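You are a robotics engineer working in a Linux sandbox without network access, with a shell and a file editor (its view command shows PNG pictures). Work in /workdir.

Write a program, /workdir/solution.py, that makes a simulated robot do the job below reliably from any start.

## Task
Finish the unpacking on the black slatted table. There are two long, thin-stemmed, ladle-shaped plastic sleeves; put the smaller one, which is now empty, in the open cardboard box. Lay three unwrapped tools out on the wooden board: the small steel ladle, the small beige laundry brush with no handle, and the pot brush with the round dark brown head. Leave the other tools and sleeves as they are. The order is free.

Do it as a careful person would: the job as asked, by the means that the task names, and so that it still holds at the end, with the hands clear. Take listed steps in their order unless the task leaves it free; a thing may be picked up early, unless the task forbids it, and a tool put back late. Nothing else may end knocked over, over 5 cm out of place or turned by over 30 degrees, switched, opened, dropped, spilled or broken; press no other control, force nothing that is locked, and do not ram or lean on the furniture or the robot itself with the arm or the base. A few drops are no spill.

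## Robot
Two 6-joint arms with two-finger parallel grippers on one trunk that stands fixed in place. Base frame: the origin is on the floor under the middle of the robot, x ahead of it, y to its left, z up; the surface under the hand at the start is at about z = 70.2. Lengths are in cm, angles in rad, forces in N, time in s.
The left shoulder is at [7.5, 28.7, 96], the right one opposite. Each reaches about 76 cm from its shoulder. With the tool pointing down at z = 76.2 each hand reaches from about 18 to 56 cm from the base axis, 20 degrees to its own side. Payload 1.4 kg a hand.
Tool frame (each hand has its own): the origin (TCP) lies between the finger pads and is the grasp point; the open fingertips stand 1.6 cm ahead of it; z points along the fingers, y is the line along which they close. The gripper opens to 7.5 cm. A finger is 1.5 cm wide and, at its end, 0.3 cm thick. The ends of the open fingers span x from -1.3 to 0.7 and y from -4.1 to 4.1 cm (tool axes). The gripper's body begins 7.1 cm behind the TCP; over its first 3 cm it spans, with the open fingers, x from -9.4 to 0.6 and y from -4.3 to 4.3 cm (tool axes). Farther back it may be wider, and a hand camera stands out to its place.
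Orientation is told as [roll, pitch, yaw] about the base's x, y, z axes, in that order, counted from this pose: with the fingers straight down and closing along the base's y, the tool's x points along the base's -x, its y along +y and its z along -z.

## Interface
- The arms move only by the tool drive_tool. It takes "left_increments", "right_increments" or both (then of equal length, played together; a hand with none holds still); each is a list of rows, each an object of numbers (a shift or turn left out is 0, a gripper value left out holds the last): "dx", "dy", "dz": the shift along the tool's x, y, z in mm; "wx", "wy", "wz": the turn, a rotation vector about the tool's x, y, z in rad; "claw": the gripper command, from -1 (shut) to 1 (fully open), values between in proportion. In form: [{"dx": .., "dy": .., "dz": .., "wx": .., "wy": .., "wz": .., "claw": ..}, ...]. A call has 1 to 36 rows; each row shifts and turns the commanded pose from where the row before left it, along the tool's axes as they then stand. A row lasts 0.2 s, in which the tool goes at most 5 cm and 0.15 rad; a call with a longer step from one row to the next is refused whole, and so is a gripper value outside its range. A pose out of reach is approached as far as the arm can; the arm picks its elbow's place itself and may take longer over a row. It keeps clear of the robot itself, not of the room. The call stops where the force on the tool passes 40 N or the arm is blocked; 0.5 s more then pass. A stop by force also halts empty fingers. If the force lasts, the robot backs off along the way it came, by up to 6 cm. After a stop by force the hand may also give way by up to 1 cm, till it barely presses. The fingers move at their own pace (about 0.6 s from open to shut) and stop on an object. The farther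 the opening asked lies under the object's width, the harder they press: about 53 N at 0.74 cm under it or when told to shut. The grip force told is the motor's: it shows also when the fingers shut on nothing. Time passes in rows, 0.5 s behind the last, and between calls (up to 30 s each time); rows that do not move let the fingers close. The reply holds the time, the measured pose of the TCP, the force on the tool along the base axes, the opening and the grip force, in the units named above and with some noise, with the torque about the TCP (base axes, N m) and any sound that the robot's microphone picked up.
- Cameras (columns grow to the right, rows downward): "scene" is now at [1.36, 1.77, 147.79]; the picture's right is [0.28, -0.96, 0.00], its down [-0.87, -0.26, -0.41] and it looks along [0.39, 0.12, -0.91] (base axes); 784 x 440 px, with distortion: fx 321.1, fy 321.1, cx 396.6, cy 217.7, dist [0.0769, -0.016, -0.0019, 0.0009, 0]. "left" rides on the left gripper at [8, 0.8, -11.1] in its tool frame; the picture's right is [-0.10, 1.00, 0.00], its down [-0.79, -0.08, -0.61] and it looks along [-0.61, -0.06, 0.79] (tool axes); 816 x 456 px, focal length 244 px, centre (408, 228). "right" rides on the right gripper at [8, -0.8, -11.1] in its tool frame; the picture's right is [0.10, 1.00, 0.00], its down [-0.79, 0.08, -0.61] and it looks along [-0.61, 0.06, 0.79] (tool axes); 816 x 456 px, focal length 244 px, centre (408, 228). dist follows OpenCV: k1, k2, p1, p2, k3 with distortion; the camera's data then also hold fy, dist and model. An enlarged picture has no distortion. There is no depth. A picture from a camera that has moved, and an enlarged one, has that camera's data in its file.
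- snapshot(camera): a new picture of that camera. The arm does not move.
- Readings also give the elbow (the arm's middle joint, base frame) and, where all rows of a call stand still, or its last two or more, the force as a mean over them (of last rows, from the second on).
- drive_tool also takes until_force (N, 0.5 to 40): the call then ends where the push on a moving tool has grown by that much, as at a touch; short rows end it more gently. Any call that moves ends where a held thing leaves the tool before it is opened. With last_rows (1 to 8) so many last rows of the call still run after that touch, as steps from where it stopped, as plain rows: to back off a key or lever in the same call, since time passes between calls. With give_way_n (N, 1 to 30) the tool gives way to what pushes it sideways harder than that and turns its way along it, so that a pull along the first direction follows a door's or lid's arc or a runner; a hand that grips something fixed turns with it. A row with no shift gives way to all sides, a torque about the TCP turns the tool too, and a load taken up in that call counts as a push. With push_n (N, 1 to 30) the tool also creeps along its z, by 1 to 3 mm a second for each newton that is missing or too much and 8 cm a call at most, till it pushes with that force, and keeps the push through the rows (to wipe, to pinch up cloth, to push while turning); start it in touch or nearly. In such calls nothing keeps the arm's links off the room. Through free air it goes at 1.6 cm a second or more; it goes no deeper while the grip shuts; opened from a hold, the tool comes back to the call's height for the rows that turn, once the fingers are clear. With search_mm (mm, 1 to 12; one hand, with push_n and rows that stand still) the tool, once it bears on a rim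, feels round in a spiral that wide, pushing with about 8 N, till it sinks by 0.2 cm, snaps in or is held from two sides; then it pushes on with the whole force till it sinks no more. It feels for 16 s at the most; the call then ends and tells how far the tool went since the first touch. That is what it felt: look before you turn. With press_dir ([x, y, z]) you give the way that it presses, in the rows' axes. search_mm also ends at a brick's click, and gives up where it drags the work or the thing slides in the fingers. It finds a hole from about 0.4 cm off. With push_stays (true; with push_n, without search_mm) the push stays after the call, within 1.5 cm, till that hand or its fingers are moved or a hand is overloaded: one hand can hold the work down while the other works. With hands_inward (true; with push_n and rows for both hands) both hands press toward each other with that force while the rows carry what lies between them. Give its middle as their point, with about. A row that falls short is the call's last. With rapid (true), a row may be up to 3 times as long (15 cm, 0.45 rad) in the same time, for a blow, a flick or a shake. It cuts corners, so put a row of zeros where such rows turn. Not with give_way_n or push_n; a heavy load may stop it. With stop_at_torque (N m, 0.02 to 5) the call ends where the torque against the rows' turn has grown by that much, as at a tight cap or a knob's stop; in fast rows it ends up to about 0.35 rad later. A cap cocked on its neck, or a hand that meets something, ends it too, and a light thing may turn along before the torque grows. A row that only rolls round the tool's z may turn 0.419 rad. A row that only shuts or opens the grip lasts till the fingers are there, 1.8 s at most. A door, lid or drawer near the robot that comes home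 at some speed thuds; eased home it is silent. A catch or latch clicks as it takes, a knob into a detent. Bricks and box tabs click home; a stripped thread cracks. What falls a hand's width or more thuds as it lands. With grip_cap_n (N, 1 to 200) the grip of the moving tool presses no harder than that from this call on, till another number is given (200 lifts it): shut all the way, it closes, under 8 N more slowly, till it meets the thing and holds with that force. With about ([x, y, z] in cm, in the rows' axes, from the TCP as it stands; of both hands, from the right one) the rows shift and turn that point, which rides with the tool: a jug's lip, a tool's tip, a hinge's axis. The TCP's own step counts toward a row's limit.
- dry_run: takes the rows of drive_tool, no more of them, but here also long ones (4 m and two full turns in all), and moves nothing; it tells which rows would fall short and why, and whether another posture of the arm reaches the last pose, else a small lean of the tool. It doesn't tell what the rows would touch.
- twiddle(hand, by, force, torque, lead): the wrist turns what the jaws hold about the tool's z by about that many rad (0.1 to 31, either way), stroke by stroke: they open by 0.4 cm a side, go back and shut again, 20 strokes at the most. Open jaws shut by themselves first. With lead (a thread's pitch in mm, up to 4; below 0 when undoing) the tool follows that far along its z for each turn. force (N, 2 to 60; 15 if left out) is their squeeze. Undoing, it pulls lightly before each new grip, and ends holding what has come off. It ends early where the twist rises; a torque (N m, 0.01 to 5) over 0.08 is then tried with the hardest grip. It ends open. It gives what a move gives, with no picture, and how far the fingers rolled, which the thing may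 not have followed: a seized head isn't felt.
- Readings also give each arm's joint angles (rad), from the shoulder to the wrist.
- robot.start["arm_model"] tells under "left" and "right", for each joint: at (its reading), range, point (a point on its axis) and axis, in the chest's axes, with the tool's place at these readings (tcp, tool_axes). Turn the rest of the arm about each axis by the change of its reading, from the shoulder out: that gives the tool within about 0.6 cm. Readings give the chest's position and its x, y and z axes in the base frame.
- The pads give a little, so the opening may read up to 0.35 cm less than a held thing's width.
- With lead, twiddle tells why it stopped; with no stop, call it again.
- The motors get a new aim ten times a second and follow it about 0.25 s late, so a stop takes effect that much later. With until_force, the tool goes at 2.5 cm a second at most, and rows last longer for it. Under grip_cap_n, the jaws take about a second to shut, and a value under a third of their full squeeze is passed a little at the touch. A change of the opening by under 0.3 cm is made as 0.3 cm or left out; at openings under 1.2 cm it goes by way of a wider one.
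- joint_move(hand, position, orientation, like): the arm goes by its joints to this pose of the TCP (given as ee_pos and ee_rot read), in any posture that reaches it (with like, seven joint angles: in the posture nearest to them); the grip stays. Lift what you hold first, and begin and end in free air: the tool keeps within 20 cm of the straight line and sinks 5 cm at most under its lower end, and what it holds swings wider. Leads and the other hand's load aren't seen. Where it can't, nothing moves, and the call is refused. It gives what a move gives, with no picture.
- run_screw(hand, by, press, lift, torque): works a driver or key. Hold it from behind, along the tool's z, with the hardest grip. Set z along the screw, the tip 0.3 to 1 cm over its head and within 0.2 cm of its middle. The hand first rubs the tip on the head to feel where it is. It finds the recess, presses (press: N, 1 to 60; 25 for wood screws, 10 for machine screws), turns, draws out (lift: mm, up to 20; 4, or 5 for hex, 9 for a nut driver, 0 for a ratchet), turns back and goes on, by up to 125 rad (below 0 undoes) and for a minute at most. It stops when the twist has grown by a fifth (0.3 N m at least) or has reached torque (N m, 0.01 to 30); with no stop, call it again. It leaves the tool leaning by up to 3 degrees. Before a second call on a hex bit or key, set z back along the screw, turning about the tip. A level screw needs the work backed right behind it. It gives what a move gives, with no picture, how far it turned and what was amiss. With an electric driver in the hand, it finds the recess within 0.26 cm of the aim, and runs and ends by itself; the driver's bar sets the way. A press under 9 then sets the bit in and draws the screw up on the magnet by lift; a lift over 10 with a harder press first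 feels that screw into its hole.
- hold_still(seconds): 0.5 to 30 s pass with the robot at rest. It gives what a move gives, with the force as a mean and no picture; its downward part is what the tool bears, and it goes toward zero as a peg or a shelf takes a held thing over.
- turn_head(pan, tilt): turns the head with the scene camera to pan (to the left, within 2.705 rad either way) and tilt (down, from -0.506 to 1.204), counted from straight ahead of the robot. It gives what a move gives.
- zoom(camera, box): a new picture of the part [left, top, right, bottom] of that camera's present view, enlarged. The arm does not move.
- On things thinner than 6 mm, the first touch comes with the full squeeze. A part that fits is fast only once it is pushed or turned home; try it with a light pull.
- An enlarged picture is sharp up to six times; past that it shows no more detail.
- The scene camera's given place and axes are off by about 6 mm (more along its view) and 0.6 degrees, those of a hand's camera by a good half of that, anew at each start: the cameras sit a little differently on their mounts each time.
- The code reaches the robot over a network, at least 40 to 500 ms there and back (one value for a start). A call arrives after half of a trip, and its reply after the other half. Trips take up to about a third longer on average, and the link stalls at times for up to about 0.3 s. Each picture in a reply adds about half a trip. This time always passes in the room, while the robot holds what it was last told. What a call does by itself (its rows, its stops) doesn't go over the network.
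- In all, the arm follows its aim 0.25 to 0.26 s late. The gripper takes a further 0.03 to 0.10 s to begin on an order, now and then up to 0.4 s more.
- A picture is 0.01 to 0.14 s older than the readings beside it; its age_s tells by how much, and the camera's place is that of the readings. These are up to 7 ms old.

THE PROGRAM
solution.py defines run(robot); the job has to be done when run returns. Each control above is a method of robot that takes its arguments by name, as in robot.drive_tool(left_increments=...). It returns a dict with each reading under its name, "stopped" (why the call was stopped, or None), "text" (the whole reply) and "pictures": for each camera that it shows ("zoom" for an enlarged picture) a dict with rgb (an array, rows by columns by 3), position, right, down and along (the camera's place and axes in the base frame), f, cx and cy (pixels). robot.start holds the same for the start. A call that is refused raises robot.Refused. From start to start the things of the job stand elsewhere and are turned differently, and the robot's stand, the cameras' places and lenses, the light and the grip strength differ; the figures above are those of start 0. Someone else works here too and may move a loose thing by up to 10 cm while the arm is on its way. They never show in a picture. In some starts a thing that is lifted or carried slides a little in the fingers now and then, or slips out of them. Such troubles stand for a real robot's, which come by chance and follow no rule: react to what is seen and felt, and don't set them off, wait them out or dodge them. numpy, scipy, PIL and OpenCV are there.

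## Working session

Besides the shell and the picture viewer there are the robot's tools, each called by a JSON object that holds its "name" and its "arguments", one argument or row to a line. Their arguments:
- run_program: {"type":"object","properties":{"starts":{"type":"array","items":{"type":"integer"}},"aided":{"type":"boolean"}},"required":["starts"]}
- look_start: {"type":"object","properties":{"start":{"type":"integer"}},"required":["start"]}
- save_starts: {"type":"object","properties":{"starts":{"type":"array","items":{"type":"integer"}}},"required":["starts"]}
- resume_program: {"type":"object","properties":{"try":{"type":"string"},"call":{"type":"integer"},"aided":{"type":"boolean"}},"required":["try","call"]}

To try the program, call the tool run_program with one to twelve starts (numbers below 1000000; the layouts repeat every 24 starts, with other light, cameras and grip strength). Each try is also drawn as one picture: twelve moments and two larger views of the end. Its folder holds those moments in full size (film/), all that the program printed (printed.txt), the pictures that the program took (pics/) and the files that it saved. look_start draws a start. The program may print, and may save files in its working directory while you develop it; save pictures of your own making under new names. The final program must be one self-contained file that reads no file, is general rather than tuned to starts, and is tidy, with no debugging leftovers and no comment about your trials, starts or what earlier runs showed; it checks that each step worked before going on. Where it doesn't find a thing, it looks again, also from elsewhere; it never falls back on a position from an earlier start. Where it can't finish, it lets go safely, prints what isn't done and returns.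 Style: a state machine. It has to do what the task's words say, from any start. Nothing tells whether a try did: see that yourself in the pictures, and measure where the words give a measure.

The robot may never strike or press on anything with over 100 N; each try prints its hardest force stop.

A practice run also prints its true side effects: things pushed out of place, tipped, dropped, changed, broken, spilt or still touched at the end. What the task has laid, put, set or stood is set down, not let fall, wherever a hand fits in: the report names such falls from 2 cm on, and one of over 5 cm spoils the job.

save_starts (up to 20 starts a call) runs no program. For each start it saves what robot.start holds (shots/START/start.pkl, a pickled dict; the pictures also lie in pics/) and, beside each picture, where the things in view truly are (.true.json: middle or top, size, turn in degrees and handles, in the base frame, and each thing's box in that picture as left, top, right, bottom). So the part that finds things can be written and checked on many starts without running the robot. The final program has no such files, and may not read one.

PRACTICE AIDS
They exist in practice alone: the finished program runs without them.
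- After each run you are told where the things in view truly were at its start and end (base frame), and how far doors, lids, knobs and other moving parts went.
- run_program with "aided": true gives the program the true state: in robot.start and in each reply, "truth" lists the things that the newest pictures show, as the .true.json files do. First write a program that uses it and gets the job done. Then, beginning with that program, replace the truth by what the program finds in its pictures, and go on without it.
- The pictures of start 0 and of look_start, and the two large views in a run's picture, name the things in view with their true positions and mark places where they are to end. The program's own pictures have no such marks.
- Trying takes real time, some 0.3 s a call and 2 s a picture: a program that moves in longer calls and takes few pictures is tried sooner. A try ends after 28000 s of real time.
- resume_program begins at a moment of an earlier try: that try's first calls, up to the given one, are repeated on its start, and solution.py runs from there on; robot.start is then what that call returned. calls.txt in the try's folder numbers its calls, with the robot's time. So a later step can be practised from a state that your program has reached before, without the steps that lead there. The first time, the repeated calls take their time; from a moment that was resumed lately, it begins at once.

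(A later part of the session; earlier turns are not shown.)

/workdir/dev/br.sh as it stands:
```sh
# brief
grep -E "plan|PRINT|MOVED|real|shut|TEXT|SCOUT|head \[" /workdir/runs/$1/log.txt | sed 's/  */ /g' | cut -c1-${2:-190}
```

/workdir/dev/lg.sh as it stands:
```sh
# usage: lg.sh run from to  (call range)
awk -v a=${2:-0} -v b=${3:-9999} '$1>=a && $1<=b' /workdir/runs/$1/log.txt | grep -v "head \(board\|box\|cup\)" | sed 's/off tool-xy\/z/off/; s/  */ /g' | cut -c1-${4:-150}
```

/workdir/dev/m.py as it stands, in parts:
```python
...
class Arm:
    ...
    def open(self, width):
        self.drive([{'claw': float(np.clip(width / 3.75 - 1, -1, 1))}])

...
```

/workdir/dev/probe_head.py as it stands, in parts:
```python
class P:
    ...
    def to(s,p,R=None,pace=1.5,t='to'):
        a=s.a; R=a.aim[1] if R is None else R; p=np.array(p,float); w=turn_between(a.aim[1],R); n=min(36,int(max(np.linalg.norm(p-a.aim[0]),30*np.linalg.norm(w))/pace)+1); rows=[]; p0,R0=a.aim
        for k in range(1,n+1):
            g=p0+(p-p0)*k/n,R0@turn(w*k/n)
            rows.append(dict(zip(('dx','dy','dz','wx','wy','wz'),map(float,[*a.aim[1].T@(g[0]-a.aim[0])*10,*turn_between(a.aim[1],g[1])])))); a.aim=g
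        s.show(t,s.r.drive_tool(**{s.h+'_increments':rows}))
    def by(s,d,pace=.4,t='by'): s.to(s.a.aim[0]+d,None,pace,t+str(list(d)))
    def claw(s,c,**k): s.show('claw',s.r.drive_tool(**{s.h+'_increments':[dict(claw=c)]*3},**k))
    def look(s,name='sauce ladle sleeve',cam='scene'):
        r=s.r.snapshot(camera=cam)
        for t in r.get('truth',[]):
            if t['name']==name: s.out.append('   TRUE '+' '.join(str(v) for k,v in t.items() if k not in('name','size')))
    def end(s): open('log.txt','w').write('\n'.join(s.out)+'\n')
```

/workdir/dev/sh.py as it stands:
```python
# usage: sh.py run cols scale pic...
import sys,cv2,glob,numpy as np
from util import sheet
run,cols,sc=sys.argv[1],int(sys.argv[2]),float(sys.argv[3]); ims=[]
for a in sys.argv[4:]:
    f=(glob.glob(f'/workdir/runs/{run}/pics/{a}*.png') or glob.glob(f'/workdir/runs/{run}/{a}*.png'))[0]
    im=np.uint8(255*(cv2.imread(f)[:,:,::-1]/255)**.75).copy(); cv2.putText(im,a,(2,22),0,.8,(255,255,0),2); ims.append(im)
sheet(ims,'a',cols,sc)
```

{"name": "run_program", "arguments": {
  "starts": [3,4,5,6,7,8,9,10],
  "aided": true
}}

```text
start 3: the program ran to its end; ended at 460 s after 197 calls; force stops 0; side effects: brush yellow was pushed out of place; picture: runs/029_start3/film.png
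truly, at the start (base frame, cm): sauce ladle sleeve middle [54.9, -8.5, 70.9]; dispatch carton middle [31.6, 15.2, 76.7], turned -78.0 degrees; sauce ladle middle [23.5, -15.7, 70.6], turned -8.0 degrees; wooden board middle [35.0, -33.0, 71.3], turned 0.0 degrees; laundry brush middle [66.5, -25.4, 71.4], turned -26.0 degrees; coir pot brush middle [72.7, 22.1, 74.6], turned 16.0 degrees; paper cup middle [50.5, -45.0, 75.8], turned -90.0 degrees
truly, at the end (base frame, cm): sauce ladle sleeve middle [29.9, 18.4, 71.6]; dispatch carton middle [31.6, 15.2, 76.7], turned -78.0 degrees; sauce ladle middle [35.5, -27.3, 73.0], turned -6.0 degrees; wooden board middle [35.0, -33.0, 71.3], turned 0.0 degrees; laundry brush middle [27.9, -33.0, 73.6], turned -75.0 degrees; coir pot brush middle [40.3, -35.4, 74.0], turned 144.0 degrees; paper cup middle [50.5, -45.0, 75.8], turned -90.0 degrees
Interrupted in carry: the arm fell short
Interrupted in carry: the arm fell short
Done: the sleeve is in the box, the tools on the board.

start 4: the program ran to its end; ended at 346 s after 179 calls; force stops 0; side effects: none; picture: runs/029_start4/film.png
truly, at the start (base frame, cm): sauce ladle sleeve middle [59.9, -3.5, 70.9]; dispatch carton middle [37.3, 12.5, 76.7], turned -178.0 degrees; sauce ladle middle [29.0, -10.5, 70.6], turned -16.0 degrees; wooden board middle [40.0, -28.0, 71.3], turned 0.0 degrees; laundry brush middle [66.4, -22.5, 71.4], turned -175.0 degrees; paper cup middle [55.5, -40.0, 75.8], turned -90.0 degrees
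truly, at the end (base frame, cm): sauce ladle sleeve middle [37.8, 12.3, 71.8]; dispatch carton middle [37.3, 12.5, 76.7], turned -178.0 degrees; sauce ladle middle [40.3, -23.0, 73.0], turned -5.0 degrees; wooden board middle [40.0, -28.0, 71.3], turned 0.0 degrees; laundry brush middle [34.1, -28.8, 73.6], turned 161.0 degrees; coir pot brush middle [43.3, -32.6, 74.0], turned 14.0 degrees
Done: the sleeve is in the box, the tools on the board.

start 5: the program ran to its end; ended at 348 s after 197 calls; force stops 0; side effects: none; picture: runs/029_start5/film.png
truly, at the start (base frame, cm): sauce ladle sleeve middle [59.9, -3.5, 70.9]; dispatch carton middle [38.2, 21.4, 76.7], turned 79.0 degrees; sauce ladle middle [33.1, -9.5, 70.8], turned 19.0 degrees; wooden board middle [40.0, -28.0, 71.3], turned 0.0 degrees; laundry brush middle [67.9, -30.1, 71.4], turned -179.0 degrees; coir pot brush middle [77.7, 27.1, 74.6], turned 16.0 degrees; paper cup middle [55.5, -40.0, 75.8], turned -90.0 degrees
truly, at the end (base frame, cm): sauce ladle sleeve middle [38.4, 21.0, 71.8]; dispatch carton middle [38.2, 21.4, 76.7], turned 79.0 degrees; sauce ladle middle [41.5, -23.2, 73.0], turned -7.0 degrees; wooden board middle [40.0, -28.0, 71.3], turned 0.0 degrees; laundry brush middle [34.6, -27.9, 73.6], turned -157.0 degrees; coir pot brush middle [41.8, -31.9, 74.0], turned 14.0 degrees
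Done: the sleeve is in the box, the tools on the board.

start 6: the program ran to its end; ended at 377 s after 201 calls; force stops 0; side effects: none; picture: runs/029_start6/film.png
truly, at the start (base frame, cm): sauce ladle sleeve middle [54.9, -8.5, 70.9]; dispatch carton middle [38.6, 17.6, 76.7], turned 88.0 degrees; sauce ladle middle [23.8, -9.9, 70.6], turned 20.0 degrees; wooden board middle [35.0, -33.0, 71.3], turned 0.0 degrees; laundry brush middle [60.6, -35.8, 71.4], turned -75.0 degrees; coir pot brush middle [72.7, 22.1, 74.6], turned 16.0 degrees; paper cup middle [50.5, -45.0, 75.8], turned -90.0 degrees
truly, at the end (base frame, cm): sauce ladle sleeve middle [36.9, 21.0, 71.6]; dispatch carton middle [38.6, 17.6, 76.7], turned 88.0 degrees; sauce ladle middle [36.1, -28.3, 73.0], turned -8.0 degrees; wooden board middle [35.0, -33.0, 71.3], turned 0.0 degrees; laundry brush middle [27.2, -33.3, 73.6], turned -75.0 degrees; coir pot brush middle [35.9, -38.1, 74.0], turned 14.0 degrees; paper cup middle [50.5, -45.0, 75.8], turned -90.0 degrees
Interrupted in carry: stopped in row 9 (right hand): the held thing left the tool; the commanded pose is now the measured one
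Done: the sleeve is in the box, the tools on the board.

start 7: the program ran to its end; ended at 357 s after 177 calls; force stops 0; side effects: none; picture: runs/029_start7/film.png
truly, at the start (base frame, cm): sauce ladle sleeve middle [54.9, -8.5, 70.9]; dispatch carton middle [31.8, 14.6, 76.7], turned -95.0 degrees; sauce ladle middle [24.1, -12.3, 70.6], turned -3.0 degrees; wooden board middle [35.0, -33.0, 71.3], turned 0.0 degrees; laundry brush middle [60.6, -35.8, 71.4], turned -68.0 degrees; coir pot brush middle [72.7, 22.1, 74.6], turned 16.0 degrees; paper cup middle [50.5, -45.0, 75.8], turned -90.0 degrees
truly, at the end (base frame, cm): sauce ladle sleeve middle [33.2, 14.7, 71.7]; dispatch carton middle [32.2, 14.5, 76.7], turned -95.0 degrees; sauce ladle middle [36.7, -28.0, 73.0], turned -7.0 degrees; wooden board middle [35.0, -33.0, 71.3], turned 0.0 degrees; laundry brush middle [27.0, -32.5, 73.6], turned -75.0 degrees; coir pot brush middle [35.6, -37.2, 74.0], turned 15.0 degrees; paper cup middle [50.5, -45.0, 75.8], turned -90.0 degrees
Done: the sleeve is in the box, the tools on the board.

start 8: the program ran to its end; ended at 375 s after 200 calls; force stops 0; side effects: none; picture: runs/029_start8/film.png
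truly, at the start (base frame, cm): sauce ladle sleeve middle [59.9, -3.5, 70.9]; dispatch carton middle [35.1, 22.7, 76.7], turned -85.0 degrees; sauce ladle middle [28.7, -12.9, 70.6], turned -22.0 degrees; wooden board middle [40.0, -28.0, 71.3], turned 0.0 degrees; laundry brush middle [71.9, -30.7, 71.4], turned 102.0 degrees; coir pot brush middle [77.7, 27.1, 74.6], turned 16.0 degrees; paper cup middle [55.5, -40.0, 75.8], turned -90.0 degrees
truly, at the end (base frame, cm): sauce ladle sleeve middle [35.9, 21.5, 71.7]; dispatch carton middle [35.1, 22.7, 76.7], turned -85.0 degrees; sauce ladle middle [41.5, -23.3, 73.0], turned -7.0 degrees; wooden board middle [40.0, -28.0, 71.3], turned 0.0 degrees; laundry brush middle [32.5, -28.7, 73.6], turned -154.0 degrees; coir pot brush middle [41.9, -32.9, 74.0], turned 13.0 degrees
Done: the sleeve is in the box, the tools on the board.

start 9: the program crashed; ended at 285 s after 123 calls; force stops 1, the hardest at 40 N; side effects: sauce ladle sleeve is still touched; picture: runs/029_start9/film.png
truly, at the start (base frame, cm): sauce ladle sleeve middle [54.9, 1.5, 70.9]; dispatch carton middle [28.2, 16.5, 76.7], turned -95.0 degrees; sauce ladle middle [35.5, -8.4, 70.8], turned 171.0 degrees; wooden board middle [35.0, -23.0, 71.3], turned 0.0 degrees; laundry brush middle [56.4, -15.2, 71.4], turned 170.0 degrees; coir pot brush middle [72.7, 32.1, 74.6], turned 16.0 degrees; paper cup middle [50.5, -35.0, 75.8], turned -90.0 degrees
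truly, at the end (base frame, cm): sauce ladle sleeve middle [47.9, -1.0, 85.6]; dispatch carton middle [28.2, 16.5, 76.7], turned -95.0 degrees; sauce ladle middle [35.9, -18.5, 73.0], turned -172.0 degrees; wooden board middle [35.7, -22.8, 71.3], turned 0.0 degrees; laundry brush middle [34.4, -23.5, 73.6], turned 171.0 degrees; coir pot brush middle [72.7, 32.1, 74.6], turned 16.0 degrees; flat brush sleeve middle [62.8, -5.0, 71.0]; laundry brush sleeve middle [72.3, 1.1, 71.8]; paper cup middle [50.5, -35.0, 75.8], turned -90.0 degrees; ladle sleeve middle [74.9, 7.7, 71.1]; skimmer middle [74.2, 22.2, 71.3], turned 15.0 degrees; nylon pot brush middle [69.8, 24.8, 73.9], turned 4.0 degrees; sisal pot brush middle [70.8, 23.4, 71.9], turned 9.0 degrees; wok turner middle [77.0, 17.9, 71.1], turned 10.0 degrees; oil dish middle [63.5, -36.5, 72.5], turned -90.0 degrees; red-handled pot brush middle [70.6, 30.1, 71.6], turned 21.0 degrees
Interrupted in carry: stopped in row 8 (right hand): the force on the tool passed its limit at 40 N
Interrupted in carry: stopped in row 36 (right hand): the arm was blocked; the commanded pose is now the measured one
Interrupted in carry: stopped in row 36 (right hand): the arm was blocked; the commanded pose is now the measured one
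Traceback (most recent call last):
  File "solution.py", line 1468, in run
    try: Job(_S[0]).run()
         ~~~~~~~~~~~~~~^^
  File "solution.py", line 1103, in run
    state = state()
  File "solution.py", line 1452, in st
    t=_tm.process_time(); _log(n.upper()); r=g(s)
                                             ~^^^
  File "solution.py", line 1315, in carry
    self.travel(self.arm, self.put_frame(self.hover()))
    ~~~~~~~~~~~^^^^^^^^^^^^^^^^^^^^^^^^^^^^^^^^^^^^^^^^
  File "solution.py", line 1117, in travel
    arm.follow(route(self.world, arm, frame, self.load))
    ~~~~~~~~~~^^^^^^^^^^^^^^^^^^^^^^^^^^^^^^^^^^^^^^^^^^
  File "solution.py", line 570, in follow
    self.drive(rows)
    ~~~~~~~~~~^^^^^^
  File "solution.py", line 549, in drive
    reply = self.robot.drive_tool(**{self.hand + '_increments': rows[k:k + 36]}, **options)
  File "solution.py", line 1405, in f
    if s.t>1100 or _tm.time()-s.t0>2400: raise RuntimeError('watchdog')
                                         ^^^^^^^^^^^^^^^^^^^^^^^^^^^^^^
RuntimeError: watchdog

start 10: the program ran to its end; ended at 339 s after 172 calls; force stops 0; side effects: none; picture: runs/029_start10/film.png
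truly, at the start (base frame, cm): sauce ladle sleeve middle [54.9, 1.5, 70.9]; dispatch carton middle [26.9, 21.6, 76.7], turned 90.0 degrees; sauce ladle middle [27.4, -7.2, 70.8], turned -23.0 degrees; wooden board middle [35.0, -23.0, 71.3], turned 0.0 degrees; laundry brush middle [58.9, -17.7, 71.4], turned -113.0 degrees; coir pot brush middle [72.7, 32.1, 74.6], turned 16.0 degrees; paper cup middle [50.5, -35.0, 75.8], turned -90.0 degrees; burnt milk pan middle [57.0, -60.0, 75.1], turned -80.0 degrees; oil dish middle [63.5, -36.5, 72.5], turned -90.0 degrees
truly, at the end (base frame, cm): sauce ladle sleeve middle [27.1, 22.8, 71.8]; dispatch carton middle [26.9, 21.6, 76.7], turned 90.0 degrees; sauce ladle middle [36.1, -17.7, 73.0], turned -6.0 degrees; wooden board middle [35.0, -23.0, 71.3], turned 0.0 degrees; laundry brush middle [28.4, -22.7, 73.6], turned 27.0 degrees; coir pot brush middle [36.5, -26.8, 74.0], turned 14.0 degrees
Done: the sleeve is in the box, the tools on the board.
```

```bash
cd /workdir/dev; for s in 3 4 5 6 7 8 9 10; do echo == $s; sh br.sh 029_start$s 125 | grep -v "head \["; done
```

```text
== 3
 21 32.6 plan laundry brush right merit 0.61 place 0.0 head 180 lean 41 -> [27.3 -32.7 104.5 72.4] cpu 0.4
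 36 83.5 shut 6.15
 51 105.3 plan ladle right merit 0.88 place 2.2 head 0 lean -20 -> [35.4 -27.5 -6.5 72.4] cpu 0.3
 62 125.9 shut 1.67
 77 148.7 plan sleeve right merit 0.52 place -2.0 head 0 lean 20 -> [31.4 18.6 116.2 70.8] cpu 0.1
 92 174.8 shut 0.19
114 218.6 plan pot brush left merit 1.29 place -3.5 head 0 lean 46 -> [38.0 -15.0 0.0 70.2] cpu 0.6
132 251.0 shut 1.84
134 264.9 PRINT Interrupted in carry: the arm fell short
135 266.1 shut 1.87
136 268.1 plan pot brush left merit 1.62 place -3.5 head 0 lean 46 -> [38.0 -15.0 0.0 70.2] cpu 0.6
138 281.6 PRINT Interrupted in carry: the arm fell short
139 282.8 shut 1.84
140 288.4 plan pot brush left merit 1.62 place -3.5 head 0 lean 46 -> [38.0 -15.0 0.0 70.2] cpu 0.6
168 407.9 plan pot brush right merit 0.95 place -3.5 head 180 lean 20 -> [39.6 -35.0 144.4 72.4] cpu 0.4
182 436.1 shut 1.85
197 459.0 PRINT Done: the sleeve is in the box, the tools on the board.
197 459.0 real 794 s
== 4
 21 35.7 plan laundry brush right merit 0.84 place 0.0 head 0 lean 35 -> [32.9 -28.3 -18.3 72.4] cpu 0.4
 36 86.8 shut 6.24
 54 117.1 plan ladle right merit 0.98 place 2.2 head 0 lean 10 -> [40.1 -23.1 -5.3 72.4] cpu 0.4
 67 142.8 shut 1.62
 83 167.0 plan sleeve right merit 0.20 place -2.0 head 0 lean 28 -> [37.9 12.5 16.0 70.8] cpu 0.0
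 98 196.2 shut 0.19
116 231.1 plan pot brush left merit 0.94 place -4.8 head 0 lean 54 -> [40.0 -11.0 0.0 70.2] cpu 2.8
132 262.6 shut 1.86
150 298.9 plan pot brush right merit 0.79 place -3.5 head 0 lean 0 -> [42.6 -32.8 13.7 72.4] cpu 0.8
164 323.5 shut 1.86
179 345.4 PRINT Done: the sleeve is in the box, the tools on the board.
179 345.4 real 693 s
== 5
 21 33.1 plan laundry brush right merit 0.72 place 0.0 head 180 lean 35 -> [33.8 -28.0 -155.9 72.4] cpu 0.4
 34 81.7 shut 6.14
 45 103.9 TEXT right hand out of reach, approached as far as the arm can: row 1 (row 1: the arm can't take that pose from thi
 52 111.2 plan ladle right merit 0.99 place 2.2 head 0 lean 10 -> [40.6 -22.9 -6.5 72.4] cpu 0.4
 66 134.8 shut 1.65
 85 157.0 plan sleeve left merit 0.54 place -2.0 head 0 lean 41 -> [38.3 20.4 -115.0 70.8] cpu 0.5
107 190.6 shut 0.17
126 230.8 plan pot brush left merit 1.09 place -4.8 head 0 lean 54 -> [40.0 -11.0 0.0 70.2] cpu 3.4
142 264.6 shut 1.88
152 287.4 TEXT left hand out of reach, approached as far as the arm can: row 1 (row 1: the arm can't take that pose from this
160 298.2 plan pot brush right merit 0.60 place -3.5 head 0 lean 10 -> [40.1 -32.3 14.3 72.4] cpu 0.9
179 325.8 shut 1.85
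197 347.9 PRINT Done: the sleeve is in the box, the tools on the board.
197 347.9 real 718 s
== 6
 21 31.9 plan laundry brush right merit 0.42 place 0.0 head 191 lean 41 -> [27.5 -33.6 104.0 72.4] cpu 0.3
 36 82.1 shut 6.26
 50 107.2 plan ladle right merit 0.46 place 2.2 head 0 lean -10 -> [35.8 -28.4 -7.0 72.4] cpu 0.4
 63 131.1 shut 1.67
 78 154.9 plan sleeve right merit 0.47 place -0.8 head 0 lean 35 -> [39.3 19.9 73.7 70.8] cpu 0.7
 93 182.7 shut 0.2
113 222.1 plan pot brush left merit 1.05 place -4.8 head 0 lean 50 -> [38.0 -17.0 0.0 70.2] cpu 1.3
127 251.3 shut 1.89
138 277.2 TEXT left hand out of reach, approached as far as the arm can: row 1 (row 1: the arm can't take that pose from this
146 289.1 plan pot brush right merit 0.91 place -3.5 head 0 lean -10 -> [35.8 -38.2 13.8 72.4] cpu 0.5
160 313.5 shut 1.85
161 316.3 PRINT Interrupted in carry: stopped in row 9 (right hand): the held thing left the tool; the commanded pose is now 
162 317.5 shut 0.0
170 325.3 plan pot brush right merit 0.91 place -3.5 head 0 lean -10 -> [35.8 -38.2 13.8 72.4] cpu 0.5
174 336.2 plan pot brush right merit 0.89 place -3.5 head 0 lean 0 -> [35.8 -38.2 13.8 72.4] cpu 0.5
186 354.6 shut 1.85
201 376.0 PRINT Done: the sleeve is in the box, the tools on the board.
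201 376.0 real 703 s
== 7
 21 34.5 plan laundry brush right merit 0.75 place 0.0 head 180 lean 35 -> [27.5 -33.3 103.8 72.4] cpu 0.3
 34 87.4 shut 6.12
 48 111.4 plan ladle right merit 0.86 place 2.2 head 0 lean -20 -> [35.9 -28.0 -7.2 72.4] cpu 0.4
 58 134.4 shut 1.6
 77 163.7 plan sleeve right merit 0.66 place -2.0 head 0 lean 10 -> [32.9 16.1 70.6 70.8] cpu 0.0
 92 194.4 shut 0.18
110 233.5 plan pot brush left merit 1.26 place -3.5 head 0 lean 46 -> [40.0 -15.0 0.0 70.2] cpu 1.3
127 268.1 shut 1.86
146 303.5 plan pot brush right merit 0.92 place -3.5 head 0 lean -10 -> [35.3 -37.6 13.7 72.4] cpu 0.4
159 329.9 shut 1.84
177 354.7 PRINT Done: the sleeve is in the box, the tools on the board.
177 354.7 real 689 s
== 8
 21 34.6 plan laundry brush drag right merit 0.82 place 0.0 head -104 lean 46 -> [60.0 -25.0 117.3 70.2] cpu 1.0
 47 105.8 plan laundry brush right merit 0.95 place 0.0 head 180 lean 20 -> [33.4 -28.4 -155.7 72.4] cpu 0.4
 60 128.7 shut 6.08
 75 151.7 plan ladle right merit 0.99 place 2.2 head 0 lean 10 -> [40.0 -23.5 -6.3 72.4] cpu 0.4
 90 176.7 shut 1.57
109 202.8 plan sleeve left merit 0.28 place -2.0 head 0 lean 41 -> [35.4 21.4 -71.0 70.8] cpu 0.5
124 232.4 shut 0.2
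139 265.4 plan pot brush left merit 1.10 place -4.8 head 0 lean 54 -> [40.0 -11.0 0.0 70.2] cpu 1.5
154 297.7 shut 1.84
173 332.0 plan pot brush right merit 0.91 place -3.5 head 0 lean -10 -> [40.8 -33.0 14.3 72.4] cpu 0.5
186 355.2 shut 1.86
200 374.2 PRINT Done: the sleeve is in the box, the tools on the board.
200 374.2 real 674 s
== 9
 21 35.4 plan laundry brush right merit 0.95 place 0.0 head 180 lean 20 -> [34.4 -23.1 166.0 72.4] cpu 0.4
 37 86.8 shut 6.16
 52 106.9 plan ladle right merit 0.49 place 0.5 head 180 lean 35 -> [35.3 -18.0 -174.5 72.4] cpu 0.9
 71 135.9 shut 1.49
 88 160.8 plan sleeve right merit 0.43 place -2.0 head 0 lean 20 -> [29.7 18.1 99.3 70.8] cpu 0.0
107 194.9 shut 0.18
108 197.2 PRINT Interrupted in carry: stopped in row 8 (right hand): the force on the tool passed its limit at 40 N
109 198.4 shut 0.18
110 200.4 plan sleeve right merit 0.86 place -2.0 head 0 lean 20 -> [29.7 18.1 70.6 70.8] cpu 0.0
111 208.9 PRINT Interrupted in carry: stopped in row 36 (right hand): the arm was blocked; the commanded pose is now the meas
112 210.1 shut 0.17
113 215.4 plan sleeve right merit 0.86 place -2.0 head 0 lean 20 -> [29.7 18.1 70.6 70.8] cpu 0.0
119 263.1 PRINT Interrupted in carry: stopped in row 36 (right hand): the arm was blocked; the commanded pose is now the meas
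120 264.3 shut 0.17
121 269.5 plan sleeve right merit 0.86 place -2.0 head 0 lean 20 -> [29.7 18.1 70.6 70.8] cpu 0.0
123 285.3 real 2520 s
== 10
 23 36.9 plan laundry brush right merit 0.43 place 0.0 head 191 lean -20 -> [28.2 -23.1 -155.7 72.4] cpu 0.3
 38 89.8 shut 5.92
 56 121.5 plan ladle right merit 0.96 place 2.2 head 0 lean 0 -> [35.1 -17.9 -6.3 72.4] cpu 0.4
 66 143.7 shut 1.61
 80 165.9 plan sleeve left merit 0.82 place -2.0 head 0 lean 20 -> [26.4 23.3 75.9 70.8] cpu 0.1
 95 194.6 shut 0.17
109 224.6 plan pot brush left merit 1.49 place -3.5 head 0 lean 41 -> [38.0 -7.0 0.0 70.2] cpu 3.2
125 258.8 shut 1.85
144 291.4 plan pot brush right merit 0.60 place -3.5 head 0 lean 10 -> [34.5 -27.2 14.4 72.4] cpu 0.8
159 318.1 shut 1.85
172 337.2 PRINT Done: the sleeve is in the box, the tools on the board.
172 337.2 real 642 s
```

```bash
cd /workdir/dev && sh lg.sh 029_start9 88 130 130 | grep -v "head"; grep -h "moved#" ../runs/029_*/log.txt | awk '{print $4,$6,$7,$8}' | tr '\n' ';'
```

```text
 88 160.8 CHOOSE
 88 160.8 APPROACH
 90 173.9 ALIGN
 91 174.9 settle [54.1 1.3 78.2] off [-0.01 0.06 0.04] rot [-0.1 0.3 -0.2] lag [-0.0 0.1 0.6]
 92 174.9 find#34 hand sleeve [0.76] [56.6 4.2 3.0 70.2] err [1.5 2.6 -0.7]
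 95 179.5 settle [54.6 4.0 75.6] off [-1.26 -0.64 -0.62] rot [0.5 0.5 0.2] lag [-0.1 -0.1 -0.3]
 96 179.5 find#35 hand sleeve [0.71] [56.8 4.5 5.0 70.2] err [1.7 2.9 1.3]
 99 182.5 settle [54.8 4.3 75.6] off [-0.87 -0.53 1.05] rot [-0.5 -0.8 0.1] lag [0.2 0.0 0.4]
 99 182.5 GRASP
105 189.9 settle [54.8 4.3 72.2] off [-0.73 -0.46 0.72] rot [-0.2 -0.8 0.2] lag [1.4 1.1 2.1]
107 194.9 shut 0.18
107 194.9 CARRY
108 197.2 PRINT Interrupted in carry: stopped in row 8 (right hand): the force on the tool passed its limit at 40 N
108 197.2 RECOVER
109 198.4 shut 0.18
110 200.4 REPLAN
110 200.4 CARRY
111 208.9 PRINT Interrupted in carry: stopped in row 36 (right hand): the arm was blocked; the commanded pose is now the measured 
111 208.9 RECOVER
112 210.1 shut 0.17
113 215.4 REPLAN
113 215.4 CARRY
119 263.1 PRINT Interrupted in carry: stopped in row 36 (right hand): the arm was blocked; the commanded pose is now the measured 
119 263.1 RECOVER
120 264.3 shut 0.17
121 269.5 REPLAN
121 269.5 CARRY
123 285.3 real 2520 s
board 0.72 [0.69] err;board 0.42 [0.47] err;board 0.90 [0.76] err;board 0.78 [0.73] err;box 0.49 [0.51] err;box 0.28 [0.31] err;board 0.76 [0.7] err;board 0.80 [0.72] err;board 0.38 [0.43] err;board 0.11 [0.15] err;board 0.60 [0.6] err;board 0.40 [0.49] err;box 0.48 [0.49] err;box 0.39 [0.41] err;board 0.75 [0.61] err;board 0.73 [0.62] err;board 0.71 [0.66] err;board 0.77 [0.72] err;board 0.89 [0.79] err;board 0.72 [0.71] err;box 0.56 [0.57] err;box 0.39 [0.42] err;board 0.76 [0.7] err;board 0.79 [0.73] err;board 0.88 [0.75] err;board 0.87 [0.74] err;board 0.90 [0.8] err;board 0.80 [0.79] err;box 0.89 [0.81] err;box 0.73 [0.67] err;board 0.75 [0.7] err;board 0.79 [0.74] err;board 0.51 [0.58] err;board 0.38 [0.44] err;board 0.59 [0.6] err;board 0.41 [0.53] err;box 0.57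 [0.53] err;box 0.65 [0.63] err;board 0.75 [0.69] err;board 0.70 [0.69] err;board 0.63 [0.62] err;board 0.32 [0.37] err;board 0.59 [0.61] err;board 0.38 [0.49] err;box 0.58 [0.59] err;box 0.50 [0.54] err;board 0.73 [0.71] err;board 0.67 [0.66] err;board 0.83 [0.79] err;board 0.84 [0.74] err;board 0.87 [0.7] err;board 0.79 [0.71] err;box 0.87 [0.8] err;box 0.71 [0.66] err;board 0.76 [0.69] err;board 0.78 [0.73] err;board 0.89 [0.79] err;board 0.89 [0.82] err;board 0.35 [0.42] err;board 0.17 [0.21] err;
```

```bash
cd /workdir/dev && grep "head \[" ../runs/029_start9/log.txt | cut -c1-200; grep -h "hand \(sleeve\|ladle\)" ../runs/029_*/log.txt | awk '{print $5,$6,$(NF-2),$(NF-1),$NF}' | grep sleeve | tr '\n' ';' ; sed -n 103,108p ../runs/029_start9/calls.txt; cat m.py probe_head.py > ../solution.py && cat >> ../solution.py <<'EOF'

def run(robot):
    import time
    p=P(robot)
    try:
        p.look(cam='right'); t=time.time()
        p.claw(0.9/3.75-1,grip_cap_n=200); p.look(cam='right')
        p.by([0,0,4],pace=1.0); p.look(cam='right')
        p.by([-2,-2,10],pace=1.5); p.look(cam='right')
        p.by([-15,-5,0],pace=1.5); p.look(cam='right')
        p.by([15,5,0],pace=2.5); p.look(cam='right'); p.look()
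        p.out.append('real %.0f'%(time.time()-t))
    finally: p.end()
EOF
```

```text
 16  35.4   head [-0.1 -0.1 0.4] [0.41 0.05 -0.40] left[0.09 0.20 -0.17][-0.5 -1.4 0.6]-0.13 right[-0.20 -0.28 -0.12][2.9 3.7 -1.2]0.02 boarderr [0.7 -0.1 -0.5] boxerr [1.4 0.3 -0.1]
sleeve [0.76] [0.4 -0.6 2.4];sleeve [0.75] [0.4 -0.8 2.4];sleeve [0.79] [0.1 -0.1 0.5];sleeve [0.76] [0.1 -0.4 0.5];sleeve [0.79] [-0.2 -0.0 -0.5];sleeve [0.76] [-0.3 0.1 -0.5];sleeve [0.66] [-0.6 -0.3 0.5];sleeve [0.66] [1.2 -0.4 1.5];sleeve [0.71] [1.3 -0.1 1.5];sleeve [0.79] [0.1 -0.4 -0.5];sleeve [0.77] [-0.2 -0.4 -0.5];sleeve [0.81] [0.4 0.5 -1.5];sleeve [0.79] [0.4 0.6 -1.5];sleeve [0.73] [-0.3 -0.8 2.5];sleeve [0.66] [-0.4 -0.8 0.5];sleeve [0.76] [1.5 2.6 -0.7];sleeve [0.71] [1.7 2.9 1.3];103 188.3 s drive_tool
104 189.1 s drive_tool
105 189.9 s drive_tool
106 190.9 s drive_tool
107 194.9 s drive_tool
108 197.2 s drive_tool
```

{"name": "resume_program", "arguments": {
  "try": "029_start9",
  "call": 106,
  "aided": true
}}

```text
start 9: the program ran to its end; ended at 202 s after 12 calls; force stops 0; side effects: none; picture: runs/030_start9/film.png
truly, at the start (base frame, cm): sauce ladle sleeve middle [54.9, 1.5, 70.9]; dispatch carton middle [28.2, 16.5, 76.7], turned -95.0 degrees; sauce ladle middle [35.5, -8.4, 70.8], turned 171.0 degrees; wooden board middle [35.0, -23.0, 71.3], turned 0.0 degrees; laundry brush middle [56.4, -15.2, 71.4], turned 170.0 degrees; coir pot brush middle [72.7, 32.1, 74.6], turned 16.0 degrees; paper cup middle [50.5, -35.0, 75.8], turned -90.0 degrees
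truly, at the end (base frame, cm): sauce ladle sleeve middle [53.7, -0.3, 71.1]; dispatch carton middle [28.2, 16.5, 76.7], turned -95.0 degrees; sauce ladle middle [35.9, -18.5, 73.0], turned -172.0 degrees; wooden board middle [35.7, -22.8, 71.3], turned 0.0 degrees; laundry brush middle [34.4, -23.5, 73.6], turned 171.0 degrees; coir pot brush middle [72.7, 32.1, 74.6], turned 16.0 degrees; flat brush sleeve middle [62.8, -5.0, 71.0]; laundry brush sleeve middle [72.3, 1.1, 71.8]; ladle sleeve middle [74.9, 7.7, 71.1]; skimmer middle [74.2, 22.2, 71.3], turned 15.0 degrees; paper cup middle [50.5, -35.0, 75.8], turned -90.0 degrees; nylon pot brush middle [69.8, 24.8, 73.9], turned 4.0 degrees; sisal pot brush middle [70.8, 23.4, 71.9], turned 9.0 degrees; wok turner middle [77.0, 17.9, 71.1], turned 10.0 degrees; oil dish middle [63.5, -36.5, 72.5], turned -90.0 degrees; shoe brush sleeve middle [87.8, -2.7, 71.4]
```

```bash
cd /workdir/dev && cut -c1-150 ../runs/030_start9/log.txt; python3 sh.py 030_start9 3 0.6 $(ls ../runs/030_start9/pics | grep "right.png" | sed 's/.png//' | head -3 | tr '\n' ' ')
```

```text
190.9 start [53.5  3.6 73. ] off [0. 0. 0.] F [-1.6, -1.0, 1.1] lag [  0 -44  89 -44   0  -1] sp 0.0 op 4.6 0.1 
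   TRUE [54.6, 1.0, 70.9] [[66.2, 0.8, 70.4], [66.0, 3.1, 70.4], [43.2, 3.8, 71.3], [43.7, -3.4, 72.4]] 73.5
192.9 claw [53.4  3.3 73. ] off [-0.1 -0.2  0. ] F [2.7, 0.8, 1.2] lag [  0 -27  55 -37   7   2] sp 0.0 op 0.82 0.1 
   TRUE [54.6, 0.2, 71.2] [[65.8, 1.1, 70.4], [44.7, 4.9, 72.7], [43.9, -3.6, 70.6], [65.8, -1.2, 70.3]] 73.7
194.6 by[0, 0, 4] [52.4  2.7 74.9] off [-1.1 -0.9 -2.1] F [3.3, 3.0, -3.0] lag [ -2 -44  17 -25   7   2] sp 0.1 op 0.82 0.1 
   TRUE [53.7, -0.4, 71.1] [[65.0, 0.7, 70.4], [43.4, 3.8, 72.4], [42.8, -3.8, 70.5], [65.0, -1.6, 70.3]] 73.6
196.7 by[-2, -2, 10] [51.   1.2 85.5] off [-0.5 -0.3 -1.5] F [1.1, 1.3, -3.4] lag [ -2 -54  51 -45  10  -1] sp 0.4 op 0.82 0.1 
   TRUE [53.7, -0.3, 71.1] [[65.0, 0.7, 70.4], [43.3, 3.8, 72.4], [42.8, -3.8, 70.4], [65.0, -1.6, 70.3]] 73.6
199.6 by[-15, -5, 0] [36.2 -3.9 86.5] off [-0.3 -0.5 -0.5] F [7.1, 4.8, 0.5] lag [  7 -23  17 -38  -8   9] sp 14.1 op 0.82 0.0 
   TRUE [53.7, -0.3, 71.1] [[65.0, 0.7, 70.4], [43.3, 3.8, 72.4], [42.8, -3.8, 70.4], [65.0, -1.6, 70.3]] 73.6
201.8 by[15, 5, 0] [51.1  1.4 87.1] off [-0.4 -0.2  0.1] F [-10.0, -6.9, -1.8] lag [ -6  -3  12 -26  10   2] sp 0.5 op 0.82 0.1 
   TRUE [53.7, -0.3, 71.1] [[65.0, 0.7, 70.4], [43.3, 3.8, 72.4], [42.8, -3.8, 70.4], [65.0, -1.6, 70.3]] 73.6
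   TRUE [53.7, -0.3, 71.1] [[65.0, 0.7, 70.4], [43.3, 3.8, 72.4], [42.8, -3.8, 70.4], [65.0, -1.6, 70.3]] 73.6
real 24
```

View /workdir/pics/a.png

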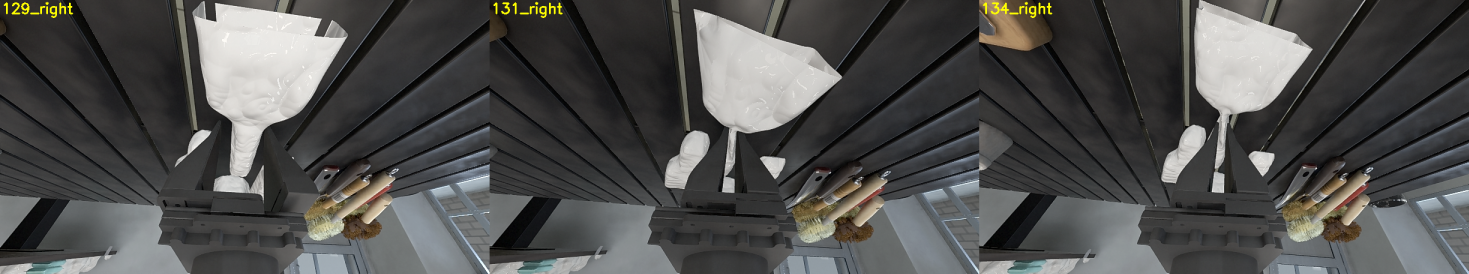

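```bash
cd /workdir/dev && cat m.py probe_head.py > ../solution.py && cat >> ../solution.py <<'EOF'

def run(robot):
    import time
    p=P(robot)
    try:
        for k,(cap,dz) in enumerate(((3,0),(3,0),(3,0),(1,0),(20,0),(3,0.5))):
            t=time.time(); p.out.append('-- cap %s dz %s'%(cap,dz)); home=p.a.aim[0].copy() if k==0 else home
            p.to(home+[0,0,dz],pace=.5)
            p.claw(-1,grip_cap_n=cap)
            p.by([-3,-3,4],pace=1.2); p.look(cam='right')
            p.to(home+[0,0,.3],pace=.3)
            p.claw(0.2)
            p.out.append('real %.0f'%(time.time()-t))
    finally: p.end()
EOF
```

```text
(no output)
```

{"name": "resume_program", "arguments": {
  "try": "029_start9",
  "call": 106,
  "aided": true
}}

```text
start 9: the program ran to its end; ended at 256 s after 36 calls; force stops 3, the hardest at 40 N; side effects: none; picture: runs/031_start9/film.png
truly, at the start (base frame, cm): sauce ladle sleeve middle [54.9, 1.5, 70.9]; dispatch carton middle [28.2, 16.5, 76.7], turned -95.0 degrees; sauce ladle middle [35.5, -8.4, 70.8], turned 171.0 degrees; wooden board middle [35.0, -23.0, 71.3], turned 0.0 degrees; laundry brush middle [56.4, -15.2, 71.4], turned 170.0 degrees; coir pot brush middle [72.7, 32.1, 74.6], turned 16.0 degrees; paper cup middle [50.5, -35.0, 75.8], turned -90.0 degrees
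truly, at the end (base frame, cm): sauce ladle sleeve middle [54.9, 1.1, 71.2]; dispatch carton middle [28.2, 16.5, 76.7], turned -95.0 degrees; sauce ladle middle [35.9, -18.5, 73.0], turned -172.0 degrees; wooden board middle [35.7, -22.8, 71.3], turned 0.0 degrees; coir pot brush middle [72.7, 32.1, 74.6], turned 16.0 degrees; flat brush sleeve middle [62.8, -5.0, 71.0]; laundry brush sleeve middle [72.3, 1.1, 71.8]; ladle sleeve middle [74.9, 7.7, 71.1]; skimmer middle [74.2, 22.2, 71.3], turned 15.0 degrees; wok turner middle [77.0, 17.9, 71.1], turned 10.0 degrees; sisal pot brush middle [70.8, 23.4, 71.9], turned 9.0 degrees; nylon pot brush middle [69.8, 24.8, 73.9], turned 4.0 degrees; shoe brush sleeve middle [87.8, -2.7, 71.4]; paper cup middle [50.5, -35.0, 75.8], turned -90.0 degrees; red-handled pot brush middle [70.6, 30.1, 71.6], turned 21.0 degrees; oil dish middle [63.5, -36.5, 72.5], turned -90.0 degrees
```

```bash
cd /workdir/dev && cut -c1-140 ../runs/031_start9/log.txt | sed 's/\[\[.*//'
```

```text
190.9 start [53.5  3.6 73. ] off [0. 0. 0.] F [-1.6, -1.0, 1.1] lag [  0 -44  89 -44   0  -1] sp 0.0 op 4.6 0.1 
-- cap 3 dz 0
191.7 to [53.5  3.6 73. ] off [-0.  0.  0.] F [-0.7, -0.6, 0.8] lag [  0 -44  89 -46   0  -1] sp 0.0 op 4.6 0.0 
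196.2 claw [53.   3.2 72.9] off [-0.5 -0.4 -0.1] F [0.3, -0.4, 1.9] lag [  0 -20  43 -46   0  -1] sp 0.1 op 0.2 6.8 
197.8 by[-3, -3, 4] [49.8  0.1 75.7] off [-0.8 -0.5 -1.3] F [10.1, 8.1, -2.3] lag [ -2 -34  19 -38   5  -4] sp 3.8 op 0.2 6.9 
   TRUE [51.5, -1.2, 73.9] 
202.4 to [53.   3.1 73.3] off [-0.5 -0.5 -0. ] F [-6.1, -5.1, 2.6] lag [  0  -1   5 -28   0   8] sp 0.1 op 0.2 6.7 
204.2 claw [52.9  3.1 73. ] off [-0.6 -0.5 -0.3] F [3.1, 2.2, 0.1] lag [  0  -3   0 -24   4   2] sp 0.1 op 4.48 0.0 
real 45
-- cap 3 dz 0
205.0 to [52.9  3.1 73. ] off [-0.6 -0.4  0. ] F [2.0, 1.6, -0.3] lag [  0   3   1 -29   4   2] sp 0.1 op 4.48 0.1 
208.8 claw [53.   3.2 72.9] off [-0.5 -0.4 -0. ] F [2.8, 1.9, 1.7] lag [  0 -23  50 -51   0   2] sp 0.1 op 0.2 6.8 
210.4 by[-3, -3, 4] [49.6  0.  75.8] off [-0.9 -0.5 -1.2] F [2.2, 2.5, -0.9] lag [ -4 -20  -2 -27   5  -7] sp 4.0 op 0.2 7.0 
   TRUE [51.5, -1.1, 74.0] 
214.9 to [53.   3.2 73.1] off [-0.5 -0.4 -0.2] F [-5.5, -3.4, 2.1] lag [  0  -5   8 -26   0   8] sp 0.1 op 0.2 6.7 
216.3 claw [53.   3.2 73.1] off [-0.5 -0.4 -0.2] F [-2.7, -1.5, 1.9] lag [  0 -26  50 -47   0   4] sp 0.1 op 4.48 0.1 
real 48
-- cap 3 dz 0
217.1 to [53.   3.2 72.9] off [-0.5 -0.4 -0.1] F [-2.4, -2.1, 1.9] lag [  0 -23  50 -53   0   4] sp 0.0 op 4.48 0.1 
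221.2 claw [53.1  3.4 72.9] off [-0.4 -0.2 -0.1] F [-1.4, -1.5, 2.3] lag [  0 -42  89 -65  -5  -3] sp 0.0 op 0.19 7.0 
222.3 by[-3, -3, 4] [52.6  2.8 73.4] off [ 2.1  2.3 -3.6] F [-13.6, -9.3, 0.4] lag [ -11 -270  396 -135   -3  -19] sp 1.0 op 0.19 6.6 stoppe
   TRUE [54.2, 0.8, 71.6] 
223.9 to [53.5  3.6 73.5] off [-0.   0.1  0.2] F [-2.2, -1.2, 1.7] lag [ -1 -20  48 -19   0   7] sp 0.1 op 0.19 6.9 
225.3 claw [53.6  3.6 73.5] off [0.  0.1 0.2] F [-2.4, -0.1, 2.2] lag [ -1 -37  83 -35   0   5] sp 0.0 op 4.55 0.0 
real 66
-- cap 1 dz 0
226.1 to [53.6  3.4 73.1] off [ 0.1 -0.1  0.1] F [-1.2, -1.4, 2.1] lag [  3 -54 115 -57   0  -4] sp -0.0 op 4.55 0.0 
229.9 claw [53.7  3.2 72.8] off [ 0.1 -0.4 -0.2] F [-0.2, -0.9, -0.5] lag [  3 -66 125 -57  13   5] sp 0.0 op 0.18 18.8 
231.5 by[-3, -3, 4] [50.3  0.4 75.8] off [-0.2 -0.1 -1.1] F [1.1, 1.8, -0.9] lag [ -2 -29  12  -2  11  -5] sp 3.7 op 0.18 19.0 
   TRUE [52.1, -0.8, 74.0] 
236.0 to [53.6  3.5 73.5] off [ 0.1 -0.1  0.2] F [-1.5, -2.9, 1.7] lag [  1 -18  45 -17   6   5] sp 0.1 op 0.18 19.3 
237.6 claw [53.5  3.4 73.2] off [ 0.  -0.1 -0.1] F [-0.4, 0.4, -0.2] lag [  1 -35  69 -30   6   5] sp 0.0 op 4.54 0.0 
real 110
-- cap 20 dz 0
238.4 to [53.5  3.4 73.2] off [ 0.  -0.1  0.2] F [0.4, 0.0, 0.6] lag [  1 -29  69 -35   6   5] sp 0.0 op 4.54 0.0 
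242.5 claw [53.5  3.5 73.4] off [ 0.  -0.1  0.4] F [-2.0, -1.9, 1.4] lag [  1 -28  75 -42   2   2] sp 0.0 op 0.18 22.1 
243.6 by[-3, -3, 4] [53.4  3.2 73. ] off [ 2.9  2.6 -3.9] F [-21.4, -15.3, 2.3] lag [ -11 -354  553 -191    7   -7] sp 0.3 op 0.18 22.3 stop
   TRUE [54.8, 0.9, 71.1] 
244.7 to [53.6  3.6 74. ] off [ 0.1 -0.   0.7] F [-6.2, -4.0, 1.7] lag [  2  -7  41 -29   0   1] sp 0.0 op 0.18 22.6 
246.3 claw [53.8  3.4 73.8] off [ 0.3 -0.2  0.6] F [-0.8, -1.0, 1.2] lag [  6 -47 118 -67   0 -12] sp -0.0 op 4.45 0.1 
real 110
-- cap 3 dz 0.5
247.1 to [53.8  3.4 73.9] off [ 0.3 -0.2  0.4] F [-0.8, -0.4, 1.3] lag [  6 -51 120 -66   0 -13] sp 0.0 op 4.45 0.0 
251.5 claw [53.7  3.5 73.9] off [ 0.2 -0.   0.4] F [-0.8, -1.6, 1.5] lag [  4 -51 120 -66  -2  -5] sp -0.0 op 0.34 5.0 
252.7 by[-3, -3, 4] [53.7  3.8 74. ] off [ 3.2  3.3 -3.5] F [6.4, 3.4, -1.4] lag [ -15 -446  753 -298    3   -2] sp 0.0 op 0.29 2.9 stopped 
   TRUE [54.9, 1.3, 71.2] 
254.1 to [53.6  3.7 74. ] off [0.1 0.1 0.7] F [11.9, 9.1, 0.7] lag [ -1 -15  57 -44   1  -4] sp 0.2 op 0.18 6.7 
255.7 claw [53.6  3.7 74. ] off [0.  0.1 0.7] F [-6.6, -4.3, 1.7] lag [ -1 -14  57 -46   1  -4] sp 0.2 op 4.54 0.1 
real 121
```

```bash
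cd /workdir/dev && python3 - <<'EOF'
import re,glob
for s in (3,4,5,6,7,8,9,10):
    L=open(f'/workdir/runs/029_start{s}/log.txt').read().split('\n'); out=[]; last=None; arm=None
    for l in L:
        m=re.search(r'plan (.*?) +(drag)? *(left|right).*lean (\S+) -> \[(\S+) (\S+)',l)
        if m: name,arm,lean=m[1],m[3][0],m[4]
        m=re.search(r'(hand|fit).*\[(\S+) (\S+) [^\]]*\] err \[(\S+) (\S+)',l)
        if m: last=m.groups()[1:]
        if 'GRASP' in l or 'DRAG' in l: out.append(f'{arm}:{name[:4]}@{float(last[0]):.0f},{float(last[1]):.0f}/{lean} ({last[2]},{last[3]})')
    print(s,re.search(r'left\[.*boarderr',' '.join(L))[0][:-9]); print('    ',' '.join(out))
EOF
sh lg.sh 029_start3 114 168 135 | grep -v " head "
```

```text
3 left[0.02 0.09 -0.31][-2.3 -1.4 -4.0]-0.22 right[0.12 -0.06 -0.37][1.9 -1.4 1.4]0.07
     r:laun@66,-26/41 (-0.1,-0.5) r:ladl@23,-16/-20 (-0.2,0.1) r:slee@55,-9/20 (0.1,-0.4) l:pot @73,23/46 (0.1,0.5) r:pot @29,-15/20 (-0.2,-0.1)
4 left[0.08 0.03 -0.39][-1.5 -0.9 -0.6]-0.08 right[0.09 0.07 -0.33][-1.8 -1.7 -0.4]0.10
     r:laun@66,-22/35 (-0.5,0.3) r:ladl@29,-11/10 (-0.3,-0.1) r:slee@60,-3/28 (-0.3,0.1) l:pot @78,27/54 (-0.3,-0.3) r:pot @40,-10/0 (-0.6,0.0)
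5 left[-0.09 0.06 0.02][-2.1 0.9 0.6]-0.07 right[0.07 -0.13 -0.04][1.6 1.2 -0.4]-0.02
     r:laun@68,-30/35 (0.3,-0.0) r:ladl@32,-9/10 (-0.8,0.6) l:slee@61,-4/41 (1.3,-0.1) l:pot @78,27/54 (-0.2,-0.1) r:pot @39,-10/10 (-1.7,0.9)
6 left[0.01 -0.03 -0.22][0.7 -0.9 1.6]0.05 right[0.19 -0.08 0.03][1.5 -3.4 1.0]0.09
     r:laun@61,-36/41 (0.4,-0.0) r:ladl@24,-11/-10 (-0.1,-0.7) r:slee@55,-9/35 (-0.2,-0.4) l:pot @72,22/50 (-0.7,-0.8) r:pot @39,-16/-10 (-0.3,-0.3) r:pot @42,-8/0 (0.1,-0.4)
7 left[0.21 -0.05 -0.60][-2.1 -1.0 -1.1]0.59 right[-0.15 0.04 -0.18][-0.6 1.3 -0.4]0.21
     r:laun@61,-36/35 (0.5,-0.6) r:ladl@23,-12/-20 (-1.2,0.3) r:slee@56,-8/10 (0.4,0.6) l:pot @72,22/46 (-1.0,-0.2) r:pot @42,-14/-10 (-0.1,0.3)
8 left[0.17 -0.01 -0.87][0.1 2.1 -3.3]-0.11 right[-0.13 -0.05 -0.23][0.8 1.2 1.9]0.08
     r:laun@73,-31/46 (1.4,-0.3) r:laun@57,-27/20 (0.1,-1.2) r:ladl@27,-13/10 (-1.4,0.0) l:slee@60,-4/41 (-0.4,-0.8) l:pot @76,27/54 (-1.7,-0.5) r:pot @41,-10/-10 (-1.1,-0.1)
9 left[0.09 0.20 -0.17][-0.5 -1.4 0.6]-0.13 right[-0.20 -0.28 -0.12][2.9 3.7 -1.2]0.02
     r:laun@58,-14/20 (1.1,1.0) r:ladl@36,-7/35 (0.4,1.5) r:slee@57,4/20 (1.7,2.9)
10 left[-0.04 0.05 -0.43][0.2 2.7 0.4]0.04 right[0.12 -0.04 -0.39][1.6 -2.1 -0.2]-0.21
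     r:laun@59,-17/-20 (0.2,0.3) r:ladl@27,-7/0 (-0.8,-0.0) l:slee@56,1/20 (0.4,-0.8) l:pot @72,32/41 (-0.6,-0.3) r:pot @38,-6/10 (-1.9,-0.1)
114 218.6 CHOOSE
114 218.6 APPROACH
116 229.6 ALIGN
117 230.6 settle [70.1 22.1 79.8] off [-0.11 0.05 -0.40] rot [-0.1 0.2 -0.1] lag [0.2 0.2 0.6]
118 230.6 find#45 hand pot brush [0.66] [72.6 22.4 16.1 73.1] err [-0.6 0.1 0.1]
118 230.6 fit [72.5 22.3 16.8 73.0 16.7] err [-0.6 0.1 0.8]
121 235.5 settle [68.8 21.2 77.1] off [0.07 -0.07 0.18] rot [0.1 -0.2 -0.0] lag [-0.5 0.2 -1.4]
122 235.5 find#46 hand pot brush [0.6] [72.8 22.3 16.8 73.1] err [-0.4 0.1 0.8]
122 235.5 fit [73.1 22.4 16.6 73.0 15.4] err [-0.0 0.2 0.6]
125 241.3 settle [69.4 21.3 77.2] off [0.11 -0.09 0.20] rot [0.1 -0.3 0.0] lag [0.3 -0.1 0.9]
126 241.3 find#47 hand pot brush [0.54] [72.8 22.5 15.6 73.1] err [-0.4 0.3 -0.4]
126 241.3 fit [73.2 22.7 16.7 72.9 15.7] err [0.1 0.5 0.7]
128 245.4 settle [69.5 21.6 77.1] off [-0.03 0.02 -0.14] rot [-0.1 0.1 0.1] lag [0.1 -0.3 0.6]
128 245.4 GRASP
131 248.9 settle [69.5 21.6 73.7] off [0.20 -0.08 -0.00] rot [0.3 -0.5 -0.3] lag [-0.0 -0.2 0.4]
132 251.0 shut 1.84
132 251.0 CARRY
134 264.9 PRINT Interrupted in carry: the arm fell short
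134 264.9 RECOVER
135 266.1 shut 1.87
136 268.1 REPLAN
136 268.1 CARRY
138 281.6 PRINT Interrupted in carry: the arm fell short
138 281.6 RECOVER
139 282.8 shut 1.84
140 288.4 REPLAN
140 288.4 CARRY
150 364.7 SET_DOWN
152 370.6 settle [34.6 -15.0 76.8] off [-0.11 0.31 -0.81] rot [-0.7 0.2 0.4] lag [-1.0 0.4 -2.3]
154 381.0 settle [34.6 -15.0 73.8] off [0.17 -0.09 0.35] rot [0.4 -0.3 -0.4] lag [-0.5 -0.0 -0.5]
158 393.4 settle [34.6 -15.0 71.5] off [0.18 -0.30 0.42] rot [0.5 -0.3 -0.2] lag [-0.2 -0.4 1.3]
161 398.3 SURVEY
168 407.9 CHOOSE
168 407.9 APPROACH
```

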